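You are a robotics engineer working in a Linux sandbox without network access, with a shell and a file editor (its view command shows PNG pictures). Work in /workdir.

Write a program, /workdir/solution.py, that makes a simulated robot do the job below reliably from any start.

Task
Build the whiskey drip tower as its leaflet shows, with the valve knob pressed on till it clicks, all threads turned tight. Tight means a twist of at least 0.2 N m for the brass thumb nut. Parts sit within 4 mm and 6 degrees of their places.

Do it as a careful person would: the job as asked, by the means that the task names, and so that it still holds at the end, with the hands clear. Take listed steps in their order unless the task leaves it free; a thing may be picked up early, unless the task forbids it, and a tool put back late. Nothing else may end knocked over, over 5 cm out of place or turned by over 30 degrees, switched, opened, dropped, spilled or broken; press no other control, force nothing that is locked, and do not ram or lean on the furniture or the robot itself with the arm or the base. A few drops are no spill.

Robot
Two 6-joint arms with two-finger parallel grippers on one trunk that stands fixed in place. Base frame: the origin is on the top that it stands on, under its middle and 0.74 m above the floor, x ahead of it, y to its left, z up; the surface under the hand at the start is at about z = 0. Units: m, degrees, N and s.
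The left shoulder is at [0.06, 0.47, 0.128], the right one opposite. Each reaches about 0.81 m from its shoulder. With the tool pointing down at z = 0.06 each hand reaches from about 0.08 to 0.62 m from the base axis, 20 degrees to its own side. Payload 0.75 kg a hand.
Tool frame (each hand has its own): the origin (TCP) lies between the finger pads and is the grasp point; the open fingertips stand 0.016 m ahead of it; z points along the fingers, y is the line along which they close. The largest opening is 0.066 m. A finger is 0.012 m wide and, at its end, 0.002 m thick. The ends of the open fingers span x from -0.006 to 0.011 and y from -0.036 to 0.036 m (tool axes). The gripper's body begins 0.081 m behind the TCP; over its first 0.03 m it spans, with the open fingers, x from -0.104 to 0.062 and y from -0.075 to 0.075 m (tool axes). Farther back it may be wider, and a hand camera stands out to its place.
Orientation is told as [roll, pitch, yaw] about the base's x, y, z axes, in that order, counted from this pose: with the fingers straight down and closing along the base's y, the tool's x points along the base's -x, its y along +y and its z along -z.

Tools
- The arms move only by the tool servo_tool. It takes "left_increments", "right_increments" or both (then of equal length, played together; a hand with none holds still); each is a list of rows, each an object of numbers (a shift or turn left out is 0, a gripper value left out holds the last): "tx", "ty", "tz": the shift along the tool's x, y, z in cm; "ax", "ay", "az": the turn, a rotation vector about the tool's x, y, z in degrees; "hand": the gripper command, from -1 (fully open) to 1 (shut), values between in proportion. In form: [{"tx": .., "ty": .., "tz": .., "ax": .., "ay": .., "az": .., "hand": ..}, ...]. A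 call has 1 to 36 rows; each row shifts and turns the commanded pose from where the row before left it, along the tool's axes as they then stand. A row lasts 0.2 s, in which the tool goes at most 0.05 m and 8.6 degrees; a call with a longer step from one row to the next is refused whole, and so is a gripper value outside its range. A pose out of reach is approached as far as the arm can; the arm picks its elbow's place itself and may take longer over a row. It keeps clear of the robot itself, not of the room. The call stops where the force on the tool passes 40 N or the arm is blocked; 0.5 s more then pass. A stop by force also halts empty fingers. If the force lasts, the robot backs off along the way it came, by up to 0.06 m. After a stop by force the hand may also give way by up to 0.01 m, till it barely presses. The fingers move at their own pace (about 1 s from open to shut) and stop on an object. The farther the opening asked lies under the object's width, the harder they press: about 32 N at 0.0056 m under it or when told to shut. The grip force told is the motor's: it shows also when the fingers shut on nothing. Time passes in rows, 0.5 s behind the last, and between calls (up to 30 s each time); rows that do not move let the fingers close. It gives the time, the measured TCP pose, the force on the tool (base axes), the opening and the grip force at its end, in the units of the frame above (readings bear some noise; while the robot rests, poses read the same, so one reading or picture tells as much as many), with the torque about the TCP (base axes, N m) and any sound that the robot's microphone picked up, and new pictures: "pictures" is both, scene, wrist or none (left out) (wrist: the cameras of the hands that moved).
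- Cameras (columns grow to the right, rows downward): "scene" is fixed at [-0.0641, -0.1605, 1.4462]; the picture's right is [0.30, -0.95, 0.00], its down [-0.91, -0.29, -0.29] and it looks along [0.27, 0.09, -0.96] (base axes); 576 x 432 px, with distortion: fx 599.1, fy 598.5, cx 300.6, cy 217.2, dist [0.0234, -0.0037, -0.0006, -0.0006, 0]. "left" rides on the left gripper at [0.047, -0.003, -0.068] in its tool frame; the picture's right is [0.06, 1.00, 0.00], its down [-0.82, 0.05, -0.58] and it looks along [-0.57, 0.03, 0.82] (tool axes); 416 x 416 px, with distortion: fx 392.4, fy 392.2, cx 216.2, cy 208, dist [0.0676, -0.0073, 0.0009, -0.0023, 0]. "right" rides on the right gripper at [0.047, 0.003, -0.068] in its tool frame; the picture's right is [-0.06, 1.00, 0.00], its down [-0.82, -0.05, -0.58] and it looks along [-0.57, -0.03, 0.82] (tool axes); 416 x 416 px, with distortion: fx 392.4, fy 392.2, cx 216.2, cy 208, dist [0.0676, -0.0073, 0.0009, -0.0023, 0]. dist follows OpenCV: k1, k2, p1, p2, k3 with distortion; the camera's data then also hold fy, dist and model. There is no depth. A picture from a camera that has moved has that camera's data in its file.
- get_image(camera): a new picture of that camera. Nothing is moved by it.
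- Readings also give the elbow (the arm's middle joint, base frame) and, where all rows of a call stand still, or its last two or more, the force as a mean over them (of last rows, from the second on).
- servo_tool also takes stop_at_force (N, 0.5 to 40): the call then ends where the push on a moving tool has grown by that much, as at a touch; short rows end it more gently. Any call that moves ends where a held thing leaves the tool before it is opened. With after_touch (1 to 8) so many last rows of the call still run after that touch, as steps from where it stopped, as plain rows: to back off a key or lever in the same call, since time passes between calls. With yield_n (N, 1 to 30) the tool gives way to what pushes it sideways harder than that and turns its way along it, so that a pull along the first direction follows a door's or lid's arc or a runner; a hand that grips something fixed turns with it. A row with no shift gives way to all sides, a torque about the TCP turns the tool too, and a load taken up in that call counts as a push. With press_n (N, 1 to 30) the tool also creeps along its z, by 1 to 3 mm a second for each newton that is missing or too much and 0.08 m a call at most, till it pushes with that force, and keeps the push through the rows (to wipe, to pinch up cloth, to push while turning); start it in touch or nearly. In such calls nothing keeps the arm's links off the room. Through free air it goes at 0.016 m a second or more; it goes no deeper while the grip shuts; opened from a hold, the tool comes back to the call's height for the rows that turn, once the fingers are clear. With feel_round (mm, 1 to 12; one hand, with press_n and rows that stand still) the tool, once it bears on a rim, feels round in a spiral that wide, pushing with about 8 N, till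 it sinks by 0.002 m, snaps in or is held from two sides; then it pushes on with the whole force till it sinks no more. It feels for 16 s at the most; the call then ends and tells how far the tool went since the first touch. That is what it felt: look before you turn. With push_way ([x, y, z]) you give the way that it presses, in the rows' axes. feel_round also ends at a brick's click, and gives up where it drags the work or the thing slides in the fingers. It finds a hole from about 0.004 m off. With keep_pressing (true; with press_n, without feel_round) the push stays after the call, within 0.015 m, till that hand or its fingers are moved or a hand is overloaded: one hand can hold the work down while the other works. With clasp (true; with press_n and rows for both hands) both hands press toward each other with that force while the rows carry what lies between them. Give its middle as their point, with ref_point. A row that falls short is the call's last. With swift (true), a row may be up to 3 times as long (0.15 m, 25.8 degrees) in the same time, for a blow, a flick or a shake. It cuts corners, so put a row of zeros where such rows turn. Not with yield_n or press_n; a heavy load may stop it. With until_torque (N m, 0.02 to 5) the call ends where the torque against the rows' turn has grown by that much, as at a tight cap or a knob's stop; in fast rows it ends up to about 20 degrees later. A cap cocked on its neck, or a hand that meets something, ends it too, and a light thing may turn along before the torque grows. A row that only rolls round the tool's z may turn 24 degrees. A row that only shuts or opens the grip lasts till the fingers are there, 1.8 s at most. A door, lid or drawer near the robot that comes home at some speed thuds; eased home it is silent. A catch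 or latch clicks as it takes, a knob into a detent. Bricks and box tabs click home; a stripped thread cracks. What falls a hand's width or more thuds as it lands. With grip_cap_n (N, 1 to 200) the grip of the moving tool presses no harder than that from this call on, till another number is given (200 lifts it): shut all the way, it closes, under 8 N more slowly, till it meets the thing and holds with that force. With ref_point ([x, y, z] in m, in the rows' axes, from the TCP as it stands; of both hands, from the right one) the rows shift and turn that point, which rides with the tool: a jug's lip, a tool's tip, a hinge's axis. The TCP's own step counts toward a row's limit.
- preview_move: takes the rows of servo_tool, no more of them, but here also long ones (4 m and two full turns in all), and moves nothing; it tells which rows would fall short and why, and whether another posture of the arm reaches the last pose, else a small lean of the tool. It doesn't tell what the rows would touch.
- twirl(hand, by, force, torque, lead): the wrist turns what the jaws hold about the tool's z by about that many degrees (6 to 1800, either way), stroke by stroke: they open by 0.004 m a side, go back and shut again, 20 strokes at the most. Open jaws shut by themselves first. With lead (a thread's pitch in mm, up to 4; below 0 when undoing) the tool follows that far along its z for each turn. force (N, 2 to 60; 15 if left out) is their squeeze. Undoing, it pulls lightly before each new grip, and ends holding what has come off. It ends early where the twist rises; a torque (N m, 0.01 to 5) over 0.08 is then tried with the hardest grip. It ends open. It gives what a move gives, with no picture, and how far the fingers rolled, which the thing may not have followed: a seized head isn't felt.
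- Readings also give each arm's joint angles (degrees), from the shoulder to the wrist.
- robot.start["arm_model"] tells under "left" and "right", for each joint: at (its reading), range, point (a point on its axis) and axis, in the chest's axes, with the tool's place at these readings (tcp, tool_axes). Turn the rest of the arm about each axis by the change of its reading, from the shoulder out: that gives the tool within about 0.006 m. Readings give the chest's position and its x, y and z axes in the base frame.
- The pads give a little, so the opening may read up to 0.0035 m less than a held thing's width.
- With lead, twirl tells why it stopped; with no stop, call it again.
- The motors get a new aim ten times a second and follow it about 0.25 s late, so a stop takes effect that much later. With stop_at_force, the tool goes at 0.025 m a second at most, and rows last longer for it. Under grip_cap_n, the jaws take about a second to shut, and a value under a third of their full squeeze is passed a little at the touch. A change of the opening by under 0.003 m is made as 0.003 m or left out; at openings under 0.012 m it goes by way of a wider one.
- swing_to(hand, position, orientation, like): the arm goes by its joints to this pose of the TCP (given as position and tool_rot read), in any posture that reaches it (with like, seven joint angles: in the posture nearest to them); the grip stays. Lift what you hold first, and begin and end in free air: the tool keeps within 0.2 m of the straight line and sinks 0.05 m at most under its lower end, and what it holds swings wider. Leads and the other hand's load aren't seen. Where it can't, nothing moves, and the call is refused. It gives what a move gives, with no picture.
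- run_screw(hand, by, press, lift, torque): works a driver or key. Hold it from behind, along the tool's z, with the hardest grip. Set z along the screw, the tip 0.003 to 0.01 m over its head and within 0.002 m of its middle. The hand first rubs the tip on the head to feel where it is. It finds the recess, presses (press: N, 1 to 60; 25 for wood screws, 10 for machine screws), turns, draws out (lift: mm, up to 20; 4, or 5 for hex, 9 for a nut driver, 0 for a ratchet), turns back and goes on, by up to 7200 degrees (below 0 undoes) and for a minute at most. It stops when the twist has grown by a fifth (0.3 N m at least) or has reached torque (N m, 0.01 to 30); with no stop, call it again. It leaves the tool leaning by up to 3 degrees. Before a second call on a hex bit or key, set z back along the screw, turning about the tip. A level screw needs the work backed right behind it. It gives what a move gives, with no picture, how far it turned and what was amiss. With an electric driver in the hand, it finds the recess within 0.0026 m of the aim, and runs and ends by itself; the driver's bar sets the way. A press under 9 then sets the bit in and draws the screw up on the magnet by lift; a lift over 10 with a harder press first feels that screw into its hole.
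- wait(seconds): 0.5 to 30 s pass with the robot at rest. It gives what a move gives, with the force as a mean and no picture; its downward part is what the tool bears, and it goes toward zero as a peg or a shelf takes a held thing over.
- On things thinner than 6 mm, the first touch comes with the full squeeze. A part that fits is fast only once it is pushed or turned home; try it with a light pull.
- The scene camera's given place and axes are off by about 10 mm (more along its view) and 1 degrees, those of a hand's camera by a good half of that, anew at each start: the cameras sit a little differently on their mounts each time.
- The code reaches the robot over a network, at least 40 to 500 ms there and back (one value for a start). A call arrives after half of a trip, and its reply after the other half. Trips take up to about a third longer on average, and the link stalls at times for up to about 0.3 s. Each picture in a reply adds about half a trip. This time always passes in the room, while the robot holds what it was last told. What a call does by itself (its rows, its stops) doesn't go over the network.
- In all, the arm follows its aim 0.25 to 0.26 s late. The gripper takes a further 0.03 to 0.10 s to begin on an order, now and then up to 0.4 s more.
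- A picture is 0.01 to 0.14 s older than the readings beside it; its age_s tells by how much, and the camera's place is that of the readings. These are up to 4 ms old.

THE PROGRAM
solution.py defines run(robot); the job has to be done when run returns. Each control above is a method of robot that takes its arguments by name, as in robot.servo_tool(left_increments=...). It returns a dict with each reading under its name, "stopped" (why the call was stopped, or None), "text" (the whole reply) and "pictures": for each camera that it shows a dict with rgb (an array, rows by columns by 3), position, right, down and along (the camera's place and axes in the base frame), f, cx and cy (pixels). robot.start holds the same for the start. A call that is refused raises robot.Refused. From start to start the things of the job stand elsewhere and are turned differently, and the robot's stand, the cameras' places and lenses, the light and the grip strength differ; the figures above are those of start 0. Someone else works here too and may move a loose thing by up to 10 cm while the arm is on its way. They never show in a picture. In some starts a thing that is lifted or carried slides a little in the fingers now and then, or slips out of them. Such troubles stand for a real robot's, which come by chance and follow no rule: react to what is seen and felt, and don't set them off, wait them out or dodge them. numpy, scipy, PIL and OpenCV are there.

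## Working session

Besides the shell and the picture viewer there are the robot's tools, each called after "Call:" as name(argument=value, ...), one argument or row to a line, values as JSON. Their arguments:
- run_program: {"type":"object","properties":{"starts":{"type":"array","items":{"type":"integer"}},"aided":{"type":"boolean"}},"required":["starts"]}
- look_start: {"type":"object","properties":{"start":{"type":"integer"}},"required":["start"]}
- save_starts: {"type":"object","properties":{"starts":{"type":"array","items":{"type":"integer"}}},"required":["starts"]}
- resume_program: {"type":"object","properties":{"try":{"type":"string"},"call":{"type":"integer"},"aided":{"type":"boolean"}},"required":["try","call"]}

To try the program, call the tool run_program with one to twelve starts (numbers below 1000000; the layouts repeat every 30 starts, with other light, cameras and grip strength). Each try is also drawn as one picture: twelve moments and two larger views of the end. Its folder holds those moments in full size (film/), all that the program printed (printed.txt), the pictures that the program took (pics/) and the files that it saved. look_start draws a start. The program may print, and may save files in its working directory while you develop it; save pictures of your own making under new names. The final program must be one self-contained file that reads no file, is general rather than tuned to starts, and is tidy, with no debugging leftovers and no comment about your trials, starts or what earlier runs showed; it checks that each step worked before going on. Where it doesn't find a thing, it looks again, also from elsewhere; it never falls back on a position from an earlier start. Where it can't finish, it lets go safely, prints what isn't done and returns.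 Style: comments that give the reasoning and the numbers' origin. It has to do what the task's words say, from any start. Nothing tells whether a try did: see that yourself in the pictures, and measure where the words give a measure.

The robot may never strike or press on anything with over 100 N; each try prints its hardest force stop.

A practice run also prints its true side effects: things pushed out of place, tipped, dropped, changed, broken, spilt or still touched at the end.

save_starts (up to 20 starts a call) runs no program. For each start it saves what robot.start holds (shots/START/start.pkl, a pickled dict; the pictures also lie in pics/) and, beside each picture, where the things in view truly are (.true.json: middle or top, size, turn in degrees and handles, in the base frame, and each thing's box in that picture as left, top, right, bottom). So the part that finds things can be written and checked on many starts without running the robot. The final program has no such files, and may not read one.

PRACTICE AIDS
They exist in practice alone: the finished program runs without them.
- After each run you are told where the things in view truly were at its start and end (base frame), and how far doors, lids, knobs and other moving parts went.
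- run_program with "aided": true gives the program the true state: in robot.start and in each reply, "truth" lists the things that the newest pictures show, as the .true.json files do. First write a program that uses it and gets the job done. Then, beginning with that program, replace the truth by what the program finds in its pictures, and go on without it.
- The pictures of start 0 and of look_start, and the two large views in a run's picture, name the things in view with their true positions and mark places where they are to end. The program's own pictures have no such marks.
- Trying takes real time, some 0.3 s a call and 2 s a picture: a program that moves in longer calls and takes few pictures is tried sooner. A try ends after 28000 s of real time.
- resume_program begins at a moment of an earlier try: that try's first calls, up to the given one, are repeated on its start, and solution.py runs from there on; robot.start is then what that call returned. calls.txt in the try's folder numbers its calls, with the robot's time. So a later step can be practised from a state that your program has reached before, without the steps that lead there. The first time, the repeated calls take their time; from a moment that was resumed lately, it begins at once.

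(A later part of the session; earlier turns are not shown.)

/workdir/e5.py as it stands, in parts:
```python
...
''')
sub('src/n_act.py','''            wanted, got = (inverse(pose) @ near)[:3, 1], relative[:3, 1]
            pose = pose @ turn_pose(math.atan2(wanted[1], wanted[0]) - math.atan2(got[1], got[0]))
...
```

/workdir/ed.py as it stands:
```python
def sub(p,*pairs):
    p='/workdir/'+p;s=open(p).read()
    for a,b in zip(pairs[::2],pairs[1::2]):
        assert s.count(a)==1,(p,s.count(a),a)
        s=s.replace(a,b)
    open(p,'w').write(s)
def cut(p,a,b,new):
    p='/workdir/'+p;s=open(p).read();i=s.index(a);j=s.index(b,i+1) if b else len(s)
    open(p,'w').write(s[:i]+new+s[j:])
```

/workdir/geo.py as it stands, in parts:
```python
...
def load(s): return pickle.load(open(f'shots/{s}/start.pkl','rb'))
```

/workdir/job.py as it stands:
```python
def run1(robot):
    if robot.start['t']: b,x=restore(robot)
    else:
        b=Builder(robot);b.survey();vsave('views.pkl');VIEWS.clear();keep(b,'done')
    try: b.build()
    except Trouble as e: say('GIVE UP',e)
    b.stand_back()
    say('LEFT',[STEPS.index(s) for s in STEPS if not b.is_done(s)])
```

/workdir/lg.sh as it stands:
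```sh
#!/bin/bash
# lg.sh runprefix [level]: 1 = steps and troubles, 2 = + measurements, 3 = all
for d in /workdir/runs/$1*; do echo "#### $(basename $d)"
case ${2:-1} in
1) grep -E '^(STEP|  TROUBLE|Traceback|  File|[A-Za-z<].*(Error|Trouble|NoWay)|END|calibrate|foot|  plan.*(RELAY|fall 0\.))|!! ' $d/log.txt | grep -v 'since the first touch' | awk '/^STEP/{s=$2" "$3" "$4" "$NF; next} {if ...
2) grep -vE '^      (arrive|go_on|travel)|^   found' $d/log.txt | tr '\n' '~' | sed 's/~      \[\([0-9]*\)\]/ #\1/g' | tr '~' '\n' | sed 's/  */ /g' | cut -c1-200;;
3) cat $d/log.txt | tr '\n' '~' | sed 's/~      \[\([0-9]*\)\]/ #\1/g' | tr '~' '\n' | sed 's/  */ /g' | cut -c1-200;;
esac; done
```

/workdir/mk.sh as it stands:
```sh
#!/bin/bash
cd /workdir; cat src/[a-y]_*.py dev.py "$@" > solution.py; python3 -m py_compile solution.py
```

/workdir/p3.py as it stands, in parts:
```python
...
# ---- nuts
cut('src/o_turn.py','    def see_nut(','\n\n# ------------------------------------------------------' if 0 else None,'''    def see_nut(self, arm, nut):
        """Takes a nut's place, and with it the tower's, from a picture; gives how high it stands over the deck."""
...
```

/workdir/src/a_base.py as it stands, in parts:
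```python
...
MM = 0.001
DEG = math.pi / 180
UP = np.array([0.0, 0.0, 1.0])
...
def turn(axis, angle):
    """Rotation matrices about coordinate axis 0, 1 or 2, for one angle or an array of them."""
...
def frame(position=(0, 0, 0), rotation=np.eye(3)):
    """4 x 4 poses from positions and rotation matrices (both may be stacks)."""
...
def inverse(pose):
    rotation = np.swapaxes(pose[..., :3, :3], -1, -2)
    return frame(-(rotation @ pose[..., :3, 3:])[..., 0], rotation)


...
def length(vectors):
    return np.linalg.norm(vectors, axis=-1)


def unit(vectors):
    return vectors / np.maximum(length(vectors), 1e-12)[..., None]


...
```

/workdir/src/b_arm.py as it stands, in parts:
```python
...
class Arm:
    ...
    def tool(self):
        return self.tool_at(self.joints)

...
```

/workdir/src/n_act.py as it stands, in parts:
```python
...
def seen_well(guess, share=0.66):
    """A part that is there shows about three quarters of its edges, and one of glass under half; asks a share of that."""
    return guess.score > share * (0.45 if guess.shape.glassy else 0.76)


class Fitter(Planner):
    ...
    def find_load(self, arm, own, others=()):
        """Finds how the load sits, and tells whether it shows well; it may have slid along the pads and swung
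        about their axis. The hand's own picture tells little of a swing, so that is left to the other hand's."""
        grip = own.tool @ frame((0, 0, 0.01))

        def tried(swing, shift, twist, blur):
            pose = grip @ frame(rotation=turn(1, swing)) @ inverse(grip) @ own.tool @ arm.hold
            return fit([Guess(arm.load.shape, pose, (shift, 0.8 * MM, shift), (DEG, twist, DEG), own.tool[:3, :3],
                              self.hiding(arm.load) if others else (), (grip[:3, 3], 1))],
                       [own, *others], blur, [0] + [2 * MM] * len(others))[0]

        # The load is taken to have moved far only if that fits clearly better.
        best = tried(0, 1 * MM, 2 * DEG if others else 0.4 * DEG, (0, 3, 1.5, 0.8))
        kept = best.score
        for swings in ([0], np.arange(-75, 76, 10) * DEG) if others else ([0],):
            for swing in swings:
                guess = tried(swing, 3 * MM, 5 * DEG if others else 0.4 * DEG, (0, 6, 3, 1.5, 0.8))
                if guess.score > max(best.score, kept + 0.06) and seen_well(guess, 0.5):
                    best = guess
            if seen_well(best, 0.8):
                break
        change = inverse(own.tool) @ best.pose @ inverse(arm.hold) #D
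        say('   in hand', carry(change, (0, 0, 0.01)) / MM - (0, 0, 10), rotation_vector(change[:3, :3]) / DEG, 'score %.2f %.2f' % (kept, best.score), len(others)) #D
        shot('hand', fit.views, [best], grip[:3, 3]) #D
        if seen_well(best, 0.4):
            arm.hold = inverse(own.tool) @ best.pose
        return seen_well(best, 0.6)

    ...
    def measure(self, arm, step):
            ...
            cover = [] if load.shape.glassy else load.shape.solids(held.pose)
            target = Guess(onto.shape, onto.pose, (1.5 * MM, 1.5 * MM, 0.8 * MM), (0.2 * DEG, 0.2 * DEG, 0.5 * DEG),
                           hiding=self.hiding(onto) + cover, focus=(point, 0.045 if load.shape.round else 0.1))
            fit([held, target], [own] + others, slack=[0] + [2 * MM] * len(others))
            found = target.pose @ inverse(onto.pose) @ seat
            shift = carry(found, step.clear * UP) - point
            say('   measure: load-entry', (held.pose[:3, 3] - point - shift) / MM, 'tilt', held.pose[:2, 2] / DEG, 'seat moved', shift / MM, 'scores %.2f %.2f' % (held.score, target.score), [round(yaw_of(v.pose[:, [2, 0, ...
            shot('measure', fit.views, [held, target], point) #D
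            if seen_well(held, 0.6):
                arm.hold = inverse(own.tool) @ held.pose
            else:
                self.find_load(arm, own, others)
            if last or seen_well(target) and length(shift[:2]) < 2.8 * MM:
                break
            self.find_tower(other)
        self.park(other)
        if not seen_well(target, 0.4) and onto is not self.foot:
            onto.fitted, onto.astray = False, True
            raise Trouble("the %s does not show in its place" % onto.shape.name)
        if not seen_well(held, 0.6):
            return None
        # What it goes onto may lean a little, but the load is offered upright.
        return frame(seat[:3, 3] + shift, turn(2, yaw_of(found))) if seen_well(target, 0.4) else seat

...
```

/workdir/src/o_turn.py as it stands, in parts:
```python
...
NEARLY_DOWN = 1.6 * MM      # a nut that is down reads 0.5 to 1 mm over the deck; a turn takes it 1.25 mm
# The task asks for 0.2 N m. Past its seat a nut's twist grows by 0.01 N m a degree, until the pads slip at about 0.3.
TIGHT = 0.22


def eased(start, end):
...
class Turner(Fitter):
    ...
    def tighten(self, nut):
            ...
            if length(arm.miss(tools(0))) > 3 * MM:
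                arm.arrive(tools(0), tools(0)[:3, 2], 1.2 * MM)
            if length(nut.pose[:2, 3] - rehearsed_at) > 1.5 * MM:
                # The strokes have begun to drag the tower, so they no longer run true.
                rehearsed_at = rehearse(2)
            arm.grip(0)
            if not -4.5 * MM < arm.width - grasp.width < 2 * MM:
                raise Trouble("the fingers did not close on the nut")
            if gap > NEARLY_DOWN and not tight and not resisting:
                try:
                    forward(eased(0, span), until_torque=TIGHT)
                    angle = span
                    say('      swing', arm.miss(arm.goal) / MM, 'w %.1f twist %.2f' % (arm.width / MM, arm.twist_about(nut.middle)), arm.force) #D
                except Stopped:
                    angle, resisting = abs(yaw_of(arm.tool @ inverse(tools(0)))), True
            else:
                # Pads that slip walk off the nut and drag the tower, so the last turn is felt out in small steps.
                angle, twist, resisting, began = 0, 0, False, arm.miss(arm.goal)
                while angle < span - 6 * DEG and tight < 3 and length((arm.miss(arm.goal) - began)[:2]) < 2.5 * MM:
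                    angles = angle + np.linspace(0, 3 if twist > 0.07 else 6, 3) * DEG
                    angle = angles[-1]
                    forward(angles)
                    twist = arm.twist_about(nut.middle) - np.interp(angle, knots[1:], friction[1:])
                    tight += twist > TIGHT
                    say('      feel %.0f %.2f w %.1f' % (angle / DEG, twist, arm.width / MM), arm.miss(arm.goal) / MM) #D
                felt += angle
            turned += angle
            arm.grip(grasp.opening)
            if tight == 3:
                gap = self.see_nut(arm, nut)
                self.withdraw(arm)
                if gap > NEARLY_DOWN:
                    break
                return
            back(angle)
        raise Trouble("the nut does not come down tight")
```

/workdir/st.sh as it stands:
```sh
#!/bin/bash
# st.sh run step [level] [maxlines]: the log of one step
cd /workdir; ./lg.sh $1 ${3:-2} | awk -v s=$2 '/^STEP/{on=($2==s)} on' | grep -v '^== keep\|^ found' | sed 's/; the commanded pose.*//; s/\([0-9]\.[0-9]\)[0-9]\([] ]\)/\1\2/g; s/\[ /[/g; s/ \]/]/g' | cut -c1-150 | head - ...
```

```bash
cd /workdir && cat > e1.py <<'E'
from ed import *
sub('src/n_act.py',
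'''it may have slid along the pads and swung
        about their axis. The hand's own picture tells little of a swing, so that is left to the other hand's."""
        grip = own.tool @ frame((0, 0, 0.01))

        def tried(swing, shift, twist, blur):
            pose = grip @ frame(rotation=turn(1, swing)) @ inverse(grip) @ own.tool @ arm.hold
''','''it may have slid down between the pads and
        swung about their axis. The hand's own picture tells little of a swing, so that is left to the other hand's."""
        grip = own.tool @ frame((0, 0, 0.01))
        down = unit(own.tool[2, 1] * own.tool[:3, 1] - UP)

        def tried(slide, swing, shift, twist, blur):
            pose = frame(slide * down) @ grip @ frame(rotation=turn(1, swing)) @ inverse(grip) @ own.tool @ arm.hold
''',
'''        best = tried(0, 1 * MM, 2 * DEG if others else 0.4 * DEG, (0, 3, 1.5, 0.8))
        kept = best.score
        for swings in ([0], np.arange(-75, 76, 10) * DEG) if others else ([0],):
            for swing in swings:
                guess = tried(swing, 3 * MM,''','''        best = tried(0, 0, 1 * MM, 2 * DEG if others else 0.4 * DEG, (0, 3, 1.5, 0.8))
        kept = best.score
        slides = [(slide, 0) for slide in np.arange(0, min(arm.load.shape.height, 0.06), 8 * MM)]
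        swings = [(0, swing) for swing in np.arange(-75, 76, 10) * DEG if others]
        for moves in (slides, swings):
            for slide, swing in moves:
                guess = tried(slide, swing, 3 * MM,''',
'''            if seen_well(held, 0.6):
                arm.hold = inverse(own.tool) @ held.pose
            else:
                self.find_load(arm, own, others)
''','''            # A long load that has slid along itself still shows a good half of its edges where they were.
            hold, sure = inverse(own.tool) @ held.pose, seen_well(held, 0.85)
            if not sure:
                self.find_load(arm, own, others)
                sure = seen_well(held, 0.6) and length((arm.hold - hold)[:3, 3]) < 5 * MM
            if sure:
                arm.hold = hold
''',
'''        if not seen_well(held, 0.6):
            return None
''','''        if not sure:
            return None
''')
E
PYTHONPATH=. python3 e1.py; cat nt.sh; bash nt.sh 046 | cut -c1-150
```

```text
for d in runs/$1*; do awk -v n=$(basename $d) '/^STEP/{s=$2; o=""; k=0; t=$NF} /   nut /{g=$0; sub(/.*gap /,"",g); sub(/ .*/,"",g); k++} /swing/{o=""} /feel/{o=o" "substr($3,length($3)-1)} / back /{if(o)o=o" |"} /keep done1[345]/{print substr(n,10),s,"strokes",k,"gap",g,substr(o,length(o)-44)}' $d/log.txt; done
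114 13 strokes 27 gap 0.4 1 01 03 00 02 05 06 12 12 14 19 19 | 27 27 27
114 14 strokes 21 gap 0.3 7 01 00 03 06 10 08 08 07 15 | 17 18 28 27 30
114 15 strokes 21 gap 0.3 2 03 05 00 04 03 07 03 10 16 | 16 17 26 27 31
115 13 strokes 29 gap -0.6  07 14 12 12 16 11 14 17 16 18 16 16 23 25 30
115 14 strokes 21 gap 0.3 5 07 03 07 08 04 10 10 12 20 19 21 29 | 30 28
115 15 strokes 21 gap 0.2 1 00 04 00 06 02 02 02 12 18 18 21 | 30 36 45
116 13 strokes 23 gap 0.6  01 01 01 13 10 10 12 12 15 12 19 16 25 24 31
116 14 strokes 21 gap 0.5 3 04 00 01 09 04 04 13 09 14 12 22 25 | 25 29
116 15 strokes 21 gap -0.0 5 04 03 06 05 05 09 11 11 | 10 15 15 24 31 36
117 13 strokes 29 gap 0.8 6 19 18 16 | 22 20 18 21 10 11 15 20 18 25 24
117 14 strokes 21 gap 0.4 0 02 01 04 05 07 13 06 12 | 14 16 19 26 31 31
118 13 strokes 21 gap -0.2 2 00 08 06 09 09 08 13 16 17 | 09 18 22 30 36
118 14 strokes 20 gap 0.3  03 03 10 11 10 12 09 11 11 14 15 14 25 24 25
119 13 strokes 25 gap 0.9 6 06 07 09 15 12 12 16 15 18 | 19 21 24 29 25
119 14 strokes 21 gap 0.6 3 04 | 05 03 07 09 09 13 13 15 16 06 32 28 38
119 15 strokes 21 gap 0.2 4 01 03 07 03 03 02 03 05 10 13 14 | 24 25 27
123 13 strokes 23 gap 0.2  04 04 08 06 04 09 11 15 17 19 17 18 24 26 29
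123 14 strokes 21 gap 0.5 5 06 11 15 18 19 25 20 34 | 22 21 18 10 06 34
123 15 strokes 21 gap 0.0 0 04 05 05 08 | 13 11 14 10 15 18 18 26 27 30
124 13 strokes 22 gap 0.7 2 05 06 06 06 | 01 05 05 12 14 15 21 30 30 29
124 14 strokes 21 gap 0.6 2 03 04 03 00 05 06 10 07 | 08 15 19 23 26 31
134 13 strokes 21 gap 0.3 3 01 01 05 10 12 11 12 14 11 19 | 22 24 27 29
134 14 strokes 21 gap 0.4 6 04 07 05 10 06 08 10 08 13 19 | 23 22 27 27
134 15 strokes 21 gap -0.0 3 03 02 08 11 11 09 06 | 12 15 21 28 31 20 31
135 13 strokes 21 gap 0.0  05 01 08 09 08 11 14 08 20 20 | | | 31 32 35
135 14 strokes 22 gap 0.1 5 01 01 08 06 08 11 | 11 11 19 17 21 26 30 34
135 15 strokes 21 gap -0.4 9 03 02 04 01 02 01 07 05 12 19 | 20 23 29 32
136 13 strokes 26 gap 0.2  03 05 02 09 10 13 10 14 17 18 16 21 24 24 32
136 14 strokes 22 gap 0.8 5 06 05 06 12 | 19 17 28 17 30 | | | 12 14 27
136 15 strokes 21 gap 0.0 5 05 05 04 07 06 06 07 14 18 18 16 | 26 31 27
142 13 strokes 21 gap 0.3 1 04 06 03 02 07 06 12 11 12 13 | 21 23 24 29
142 14 strokes 21 gap 0.6 4 03 02 01 04 01 05 06 10 | 13 17 21 23 25 29
142 15 strokes 21 gap 0.5 2 01 05 02 02 07 08 04 10 13 14 21 | 32 33 25
```

```bash
cd /workdir && ls runs/046_start114 | grep -v '^ck_' | head -20; for d in runs/046_start{114,115,135,136}; do grep -i 'tower' $d/log.txt | grep -v STEP | sed -n '1p;$p' | cut -c1-150; done; ./st.sh 046_start136 14 3 400 | tail -52 | cut -c1-110
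```

```text
calls.txt
dbg
film
film.png
later.pkl
log.txt
pics
printed.txt
solution.py
track.pkl
views.pkls
   found walnut tower deck [452.75 359.96  19.56] tilt 0 score 0.67
   tower [-0.48  1.    0.  ] yaw 0.15 1482
   found walnut tower deck [452.73 213.99  19.62] tilt 0 score 0.69
   tower [-0.15  0.02  0.  ] yaw 0.04 1406
   found walnut tower deck [449.58 367.57  18.78] tilt 0 score 0.65
   tower [0.12 0.14 0.  ] yaw 0.12 1149
   found walnut tower deck [451.63 217.09  19.43] tilt 1 score 0.67
   tower [-0.14 -0.05  0.  ] yaw -0.01 1285
 feel 93 0.0 w 24.3 [-0.1 -0.9 -0.2]
 feel 99 0.0 w 24.3 [-0.1 -0.8 -0.1]
 feel 105 0.0 w 24.3 [-0.2 -0.8 -0.4]
 feel 111 0.0 w 24.3 [-0.4 -0.8 -0.2]
 feel 117 -0.0 w 24.3 [-0.6 -0.8 -0.1]
 back [-0.0 -0.2 -0.0]
 nut [-0.2 0.1 -0.5] z 230.4 gap 0.8 0.6 0.6 #124
 feel 6 0.0 w 24.3 [-0.5 0.0 -1.1]
 feel 12 0.0 w 24.3 [-0.6 0.1 -1.1]
 feel 18 0.0 w 24.3 [-0.5 0.2 -1.0]
 feel 24 0.0 w 24.3 [-0.6 0.1 -1.0]
 feel 30 0.0 w 24.3 [-0.6 0.1 -0.8]
 feel 36 0.0 w 24.3 [-0.4 0.0 -0.7]
 feel 39 0.0 w 24.3 [-0.3 0.0 -0.8]
 feel 45 0.0 w 24.3 [-0.6 0.2 -1.]
 feel 51 -0.0 w 24.3 [-0.8 -0.1 -0.7]
 feel 57 -0.0 w 24.3 [-0.5 0.2 -1.0]
 feel 63 0.0 w 24.3 [0.2 -0.2 -0.9]
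 feel 69 0.0 w 24.3 [-0.1 -0.6 -0.9]
 feel 75 -0.0 w 24.3 [0.0 -0.0 -0.7]
 feel 81 0.0 w 24.3 [0.2 -0.5 -1.0]
 feel 87 0.0 w 24.3 [-0.2 -0.0 -0.8]
 feel 93 0.0 w 24.3 [-0.2 -0.5 -0.9]
 feel 99 0.0 w 24.3 [0.1 0.3 -1.1]
 feel 105 0.0 w 24.3 [0.0 0.0 -0.5]
 feel 111 0.0 w 24.3 [-0.0 0.3 -0.8]
 feel 117 0.1 w 24.3 [-0.0 0.2 -0.7]
 back [-0.7 -0.0 1.2]
 nut [-0.3 -0.0 -0.2] z 230.1 gap 0.5 0.7 0.6 #125
 feel 6 0.1 w 24.6 [-1.4 -0.0 0.6]
 feel 9 0.1 w 24.6 [-1.3 -0.1 0.6]
 feel 12 0.2 w 24.6 [-0.1 0.5 0.8]
 feel 15 0.1 w 24.6 [0.5 0.8 0.8]
 feel 18 0.3 w 24.6 [1.1 1.3 0.5]
 back [-0.3 -0.3 -0.1]
 nut [-1.9 -1.2 -0.2] z 229.9 gap 0.6 0.6 0.3 #126
 free [2.6 -1.2 -4.4] twist 0.09
 free [0.5 -0.9 -3.9] twist 0.08
 free [-0.5 -0.9 -2.5] twist 0.07
 free [-0.6 -0.3 -0.1] twist 0.10
 free [0.6 0.7 -0.9] twist 0.11
 back [0.5 -0.0 -0.6]
 free [1.0 -0.3 -3.6] twist 0.12
 free [-0.0 -0.3 -1.8] twist 0.04
 free [-1.6 -1.2 1.1] twist 0.03
 free [-1.9 -0.9 1.2] twist 0.10
 free [0. 1.7 1.1] twist 0.11
 back [0.0 -0.3 -0.3]
 feel 6 0.1 w 24.6 [-0.3 -0.1 -0.7]
 feel 9 0.1 w 24.6 [-0.0 -0.0 -0.8]
 feel 12 0.2 w 24.3 [0.1 -0.2 -0.7]
 nut [-0.4 0.1 0.3] z 230.2 gap 0.8 0.6 0.4 #127
```

```bash
cd /workdir && cat > e1.py <<'E'
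from ed import *
sub('src/o_turn.py',
'''# The task asks for 0.2 N m. Past its seat a nut's twist grows by 0.01 N m a degree, until the pads slip at about 0.3.
TIGHT = 0.22
''','''# The task asks for 0.2 N m. Past its seat a nut's twist grows by 0.01 N m a degree, until the pads slip at about 0.3.
# Readings scatter by 0.05, so one at the first value counts for nothing, and one at the second counts in full.
TIGHT = (0.2, 0.3)
''',
'until_torque=TIGHT)','until_torque=1.1 * TIGHT[0])',
'tight += twist > TIGHT\n','tight += np.interp(twist, TIGHT, (0, 1))\n',
'if gap > NEARLY_DOWN and not tight and not resisting:','if gap > NEARLY_DOWN and tight < 0.2 and not resisting:',
'if tight == 3:','if tight >= 3:')
E
PYTHONPATH=. python3 e1.py; python3 chk.py; cat src/k_survey.py
```

```text
undefined side top
undefined x top
undefined y top
undefined z top
undefined radius top
undefined back top
undefined point top
undefined heading top
undefined width top
undefined rod top
unused local marks paced
unused local elbow arm_balls
unused local wrist arm_balls
unused local upper arm_balls
unused local pad arm_solids
unused local centre bands
unused local arm rests
unused local around views_of
unused local tilts find_parts
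unused local angle find_foot
unused local tray find_trays
unused local y find_slab
unused local leans grasps
unused local spot choose
unused local setting choose
unused local onward choose
unused local trouble build
unknown attrs ['GRAIN', 'Refused', 'as_matrix', 'as_rotvec', 'cholesky', 'default_rng', 'detectAndCompute', 'distance', 'elements', 'get_image', 'inv', 'knnMatch', 'norm', 'normal', 'pt', 'queryIdx', 'random', 'reduce', 'solve', 'start', 'svd', 'trainIdx', 'x']
unused []
lines 2630 long 16


# ---------------------------------------------------------------- getting to know the bench

ROD_TIP = 0.25
TALLEST_LOOSE = 0.125       # a long spacer on its tray, and a little more


class Bench:
    """The arms, what they know of the bench, and how they look at it."""

    def __init__(self, robot):
        self.link = Link(robot)
        self.arms = [Arm(self.link, name) for name in ("left", "right")]
        self.room = Room(self.arms)
        self.foot = None
        self.shaken = False     # whether the tower may have been pushed since it was last found
        self.marks = []     # the slab's speckles in some views: places in the foot's axes, and descriptors

    def other(self, arm):
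        return self.arms[arm is self.arms[0]]

    def nearer_arm(self, point):
        return self.arms[int(point[1] < 0)]

    def park(self, arm):
        """High over the arm's own end of the table, out of the other one's way."""
        home = arm.joints_for(frame((0.33, -0.41 * arm.side, 0.33), leaning(math.pi, -10 * DEG)))
        if abs(arm.joints - home).max() > 4 * DEG:
            self.room.travel(arm, home)

    def rise(self, arm):
        """The hands start lower than the rods' tips, so they go straight up, leaning as far as the reach asks."""
        start = arm.tool
        outward = unit((start[:3, 3] - arm.shoulder) * (1, 1, 0))
        for lean in range(0, 60, 8):
            goal = frame((*start[:2, 3], 0.32), nudge(np.r_[0, 0, 0, np.cross(outward, UP) * lean * DEG])[:3, :3]
                         @ start[:3, :3])
            path = arm.straight(goal)
            if arm.in_range(path, 8 * DEG).all() and arm.in_range(path[-1]):
                arm.follow(arm.paced(path, 0.02))
                return
        raise Trouble("the %s hand cannot rise" % arm.name)

    def look_at(self, arm, target, ranges, elevations, prefer=None, **options):
        """A picture of `target` from the handiest free posture; `prefer` adds a cost to (postures, ways of looking)."""
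        postures, sights = self.room.viewpoints(arm, np.asarray(target, float), ranges, elevations, **options)
        cost = 0.25 * abs(postures - arm.joints).max(1) + 0.1 * abs(postures[:, 3])
        if prefer:
            cost += prefer(postures, sights)
        for best in np.argsort(cost)[:4]:
            try:
                self.room.travel(arm, postures[best])
            except NoWay:
                continue
            return arm.look()
        return None

    def watch(self, arm, point, without, ranges=(0.16, 0.2, 0.25), elevations=(8, 20, 35, 50)):
        """Two close pictures of a point, from ways as nearly level and as nearly square to each other as can be."""
        without = without + [part for part in self.room.parts if part.shape.glassy]
        if arm.opening < OPEN - 2 * MM:
            arm.grip(OPEN)
        postures, sights = self.room.viewpoints(arm, point, ranges, elevations, 0.026, without)
        eyes = (arm.tool_at(postures) @ arm.mount)[:, :3, 3]
        level = unit(sights * (1, 1, 0))
        cost = 1.5 * sights[:, 2] ** 2 + 5 * length(eyes - point) + 0.1 * abs(postures[:, 3])
        alike = 3 * (level @ level.T) ** 2 + 0.15 * abs(postures[:, None] - postures).max(-1, initial=0)
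        ahead = (cost + alike).min(1, initial=np.inf)
        views = []
        for tries in range(min(7, len(postures))):
            best = np.argmin(cost + ahead + 0.15 * abs(postures - arm.joints).max(1))
            cost[best] = np.inf
            try:
                # A narrow way is taken only if there is no other out of where the arm is.
                self.room.travel(arm, postures[best], MARGINS if tries > 1 and not views else MARGINS[:1])
            except NoWay:
                continue
            views.append(arm.look())
            ahead = alike[best]
            if len(views) == 2:
                break
        return views

    def overview(self, arm, spots):
        """Pictures from about 0.38 m up, as nearly straight down on each spot as the arm can get."""
        views = [self.look_at(arm, (x, y, 0.1), (0.28, 0.33), (85, 72, 60, 48), without=self.room.parts,
                              prefer=lambda _, sights: 1.5 * sights[:, 2]) for x, y in spots]
        return [view for view in views if view]

    def find_slab(self):
        """The slab's middle, to a few centimetres, since the cameras are not calibrated yet."""
        centre, half, pitch = np.array([0.38, 0.0]), 0.45, 1.5 * MM
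        hits = looks = 0
        for y in (0.04, 0.26):
            for arm in self.arms:
                for view in self.overview(arm, [(x, -y * arm.side) for x in (0.44, 0.26)]):
                    granite, seen = granite_in(view, centre, half, pitch)
                    hits, looks = hits + granite.astype(np.float32), looks + seen.astype(np.float32)
                self.park(arm)
            share = cv2.blur(hits / np.maximum(looks, 1), (100, 100))
            if share.max() > 0.5:
                rows, columns = np.nonzero(share > 0.9 * share.max())
                return np.r_[centre - half + pitch * np.array([columns.mean(), rows.mean()]), SLAB_TOP]
        raise Trouble("the foot is nowhere to be seen")

    def slab_views(self, arm, slab, count=7):
        """Views with the joints as unlike as can be, and the slab off the middle, which tells range from scale."""
        postures = np.vstack([self.room.viewpoints(arm, slab + 0.06 * turn(2, angle)[:, 0], (0.32, 0.42), (50, 68))[0]
                              for angle in np.arange(4) * math.pi / 2])
        chosen = [postures[np.argmin(length(postures - arm.joints))]]
        while len(chosen) < count:
            apart = length((postures[:, None] - np.array(chosen)) * (2, 2, 2, 1, 1, 0.7)).min(1)
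            chosen.append(postures[np.argmax(apart)])
        views = []
        for joints in sorted(chosen, key=lambda joints: joints[5]):
            try:
                self.room.travel(arm, joints)
            except NoWay:
                continue
            views.append(arm.look())
        return views

    def sweep(self, arm, shift=0.0):
        """Pictures of the arm's whole half of the table."""
        return self.overview(arm, [(x + shift, (shift - y) * arm.side) for row, y in enumerate((0.46, 0.33, 0.2, 0.06))
                                   for x in (0.14, 0.3, 0.45, 0.59)[::1 if row % 2 else -1]])

    def survey(self):
        """Calibrates both arms and finds the foot, the furniture and the parts."""
        here, room = np.eye(4), self.room
        for arm in self.arms:
            self.rise(arm)
        room.unseen = [block(here, (0.1, -0.3, 0), (0.8, 0.3, ROD_TIP + 0.01))]
        for arm in self.arms:
            self.park(arm)
        slab = self.find_slab()
        room.unseen = [block(here, (0.0, -0.38, 0), (0.8, 0.38, TALLEST_LOOSE)),
                       block(here, (0.15, -0.6, 0), (0.8, 0.6, TALLEST_LOOSE)),
                       block(here, (0.55, -0.32, 0), (0.8, 0.28, ROD_TIP + 0.02)), drum(frame(slab), 0.12, 0, ROD_TIP)]
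        views = []
        for arm in self.arms:
            views += self.sweep(arm) + self.slab_views(arm, slab)
            self.park(arm)
        for more in (10, 13, 0):
            near = [view for view in views if view.clear_at(view.project(slab))]
            used, left_over = calibrate(near, slab)
            say('calibrate', len(near), len(used), left_over / MM) #D
            if left_over < 0.25 * MM and all(sum(view.arm is arm for view in used) >= 5 for arm in self.arms):
                break
            if not more:
                raise Trouble("the cameras could not be calibrated")
            for arm in self.arms:
                views += self.slab_views(arm, slab, more)
                self.park(arm)
        for view in views:
            if view not in used:
                view.place()
        for view in views: vdump(view) #D
        self.foot = find_foot(near, slab)
        self.foot.fitted = True
        room.parts.append(self.foot)
        self.learn_slab(near)
        leaflet = find_leaflet(views)
        room.fixed[1:2] = leaflet[::-1]
        # The stands are looked for only so that they are not taken for something else.
        found = find_parts(KIT + [STAND] * 2, views, resting_places(room), room.known())
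        self.take_in([part for part in found if part.shape is not STAND])
        # A part that was overlooked could be run into long before its turn comes.
        for shape in (collections.Counter(KIT) - collections.Counter(part.shape for part in found)).elements():
            with contextlib.suppress(Trouble):
                self.take_in(self.search(shape))
        trays, room.pegs = find_trays(views, room.parts)
        room.parts += trays
        room.unseen = []
        say('foot', self.foot.pose[:3, 3] / MM, yaw_of(self.foot.pose) / DEG, 'trays', [(p.pose[:2, 3] / MM, round(yaw_of(p.pose) / DEG)) for p in room.parts if p.shape is TRAY], 'parts', len(room.parts)) #D

    def learn_slab(self, views):
        middle = carry(self.foot.pose, (0, 0, SLAB_TOP))
        for view in views_of(views, middle, 4):
            bearings, descriptors = speckles(view, middle)
            self.marks.append((on_slab(inverse(self.foot.pose) @ view.pose, bearings), descriptors))

    def find_tower(self, arm):
        """Finds the foot again by its speckles, with all that stands on it, in case it has been pushed."""
        middle, pairs = carry(self.foot.pose, (0, 0, SLAB_TOP)), [np.zeros((0, 4))]
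        for ranges in ((0.28, 0.34), (0.42,)):
            for view in self.watch(arm, middle + 0.02 * UP, self.room.parts, ranges, (35, 50)):
                bearings, descriptors = speckles(view, middle, 0.22)
                for places, known in self.marks:
                    found = pair_up(known, descriptors)
                    pairs.append(np.c_[places[found[:, 0]], on_slab(view.pose, bearings[found[:, 1]])])
            before, now = np.hsplit(np.vstack(pairs), 2)
            matrix, agree = cv2.estimateAffinePartial2D(before / MM, now / MM) if len(now) > 60 else (None, None)
            if matrix is not None and agree.sum() > 60:
                rotation, agree = turn(2, yaw_of(matrix)), agree.ravel() > 0
                foot = frame((*(now - before @ rotation[:2, :2].T)[agree].mean(0), self.foot.pose[2, 3]), rotation)
                moved = foot @ inverse(self.foot.pose)
                say('   tower', (foot[:3, 3] - self.foot.pose[:3, 3]) / MM, 'yaw %.2f' % (yaw_of(moved) / DEG), agree.sum()) #D
                for part in self.room.parts:
                    if part.fitted:
                        part.pose = moved @ part.pose
                self.shaken = False
                return
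        raise Trouble("the foot does not show")

    def take_in(self, parts):
        for part in parts:
            if part.shape is HELD_VALVE:
                self.room.parts += [Part(HOLDER, part.pose), Part(VALVE, part.pose @ frame((0, 0, 3 * MM)))]
            else:
                self.room.parts.append(part)

    def search(self, shape, around=None, keep_out=()):
        """Looks for a part that was moved, dropped or overlooked: first around a point, then all over the table."""
        room, shapes, views = self.room, [shape], []
        if shape is VALVE and all(part.shape is not HOLDER for part in room.parts):
            shapes = [HELD_VALVE]
        free = [arm for arm in self.arms if not arm.load]
        try:
            if around is not None:
                room.unseen = [*keep_out, drum(frame(around * (1, 1, 0)), 0.14, 0, shape.height + DECK_REST)]
                for arm in sorted(free, key=lambda arm: length(arm.shoulder - around)):
                    views += self.overview(arm, [around[:2] + 0.07 * turn(2, angle)[:2, 0]
                                                 for angle in np.arange(5) * 72 * DEG])
                    self.park(arm)
                    places = resting_places(room, around[:2] - 0.15, around[:2] + 0.16)
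                    if found := find_parts(shapes, views, places, room.known()):
                        return found
            room.unseen = [*keep_out, block(np.eye(4), (0.15, -0.6, 0), (0.8, 0.6, TALLEST_LOOSE))]
            for shift in (-0.03, 0.035):
                for arm in free:
                    views += self.sweep(arm, shift)
                    self.park(arm)
                if found := find_parts(shapes, views, resting_places(room), room.known()):
                    return found
        finally:
            room.unseen = []
            for view in views: vdump(view, 'search %s %.0f' % (shape.name, self.link.reading['t'])) #D
        raise Trouble("the %s is nowhere to be seen" % shape.name)
```

```bash
cd /workdir && sed 's/    try: b.build()/    global LAST\n    try:\n        LAST=16;b.build()\n        for k in (13,14,15):\n            say("STEP",k+20,"again");b.tighten(b.placed[STEPS[k]]);b.find_tower(b.nearer_arm(b.foot.middle))\n        LAST=20;b.build()/' job.py > job2.py && tail -14 job2.py && ./mk.sh job2.py && rm -rf src_bak7 && cp -r src src_bak7 && df -h . | tail -1
```

```text
def run1(robot):
    if robot.start['t']: b,x=restore(robot)
    else:
        b=Builder(robot);b.survey();vsave('views.pkl');VIEWS.clear();keep(b,'done')
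    global LAST
    try:
        LAST=16;b.build()
        for k in (13,14,15):
            say("STEP",k+20,"again");b.tighten(b.placed[STEPS[k]]);b.find_tower(b.nearer_arm(b.foot.middle))
        LAST=20;b.build()
    except Trouble as e: say('GIVE UP',e)
    b.stand_back()
    say('LEFT',[STEPS.index(s) for s in STEPS if not b.is_done(s)])
/dev/vda        252G  8.9G   73G  11% /
```

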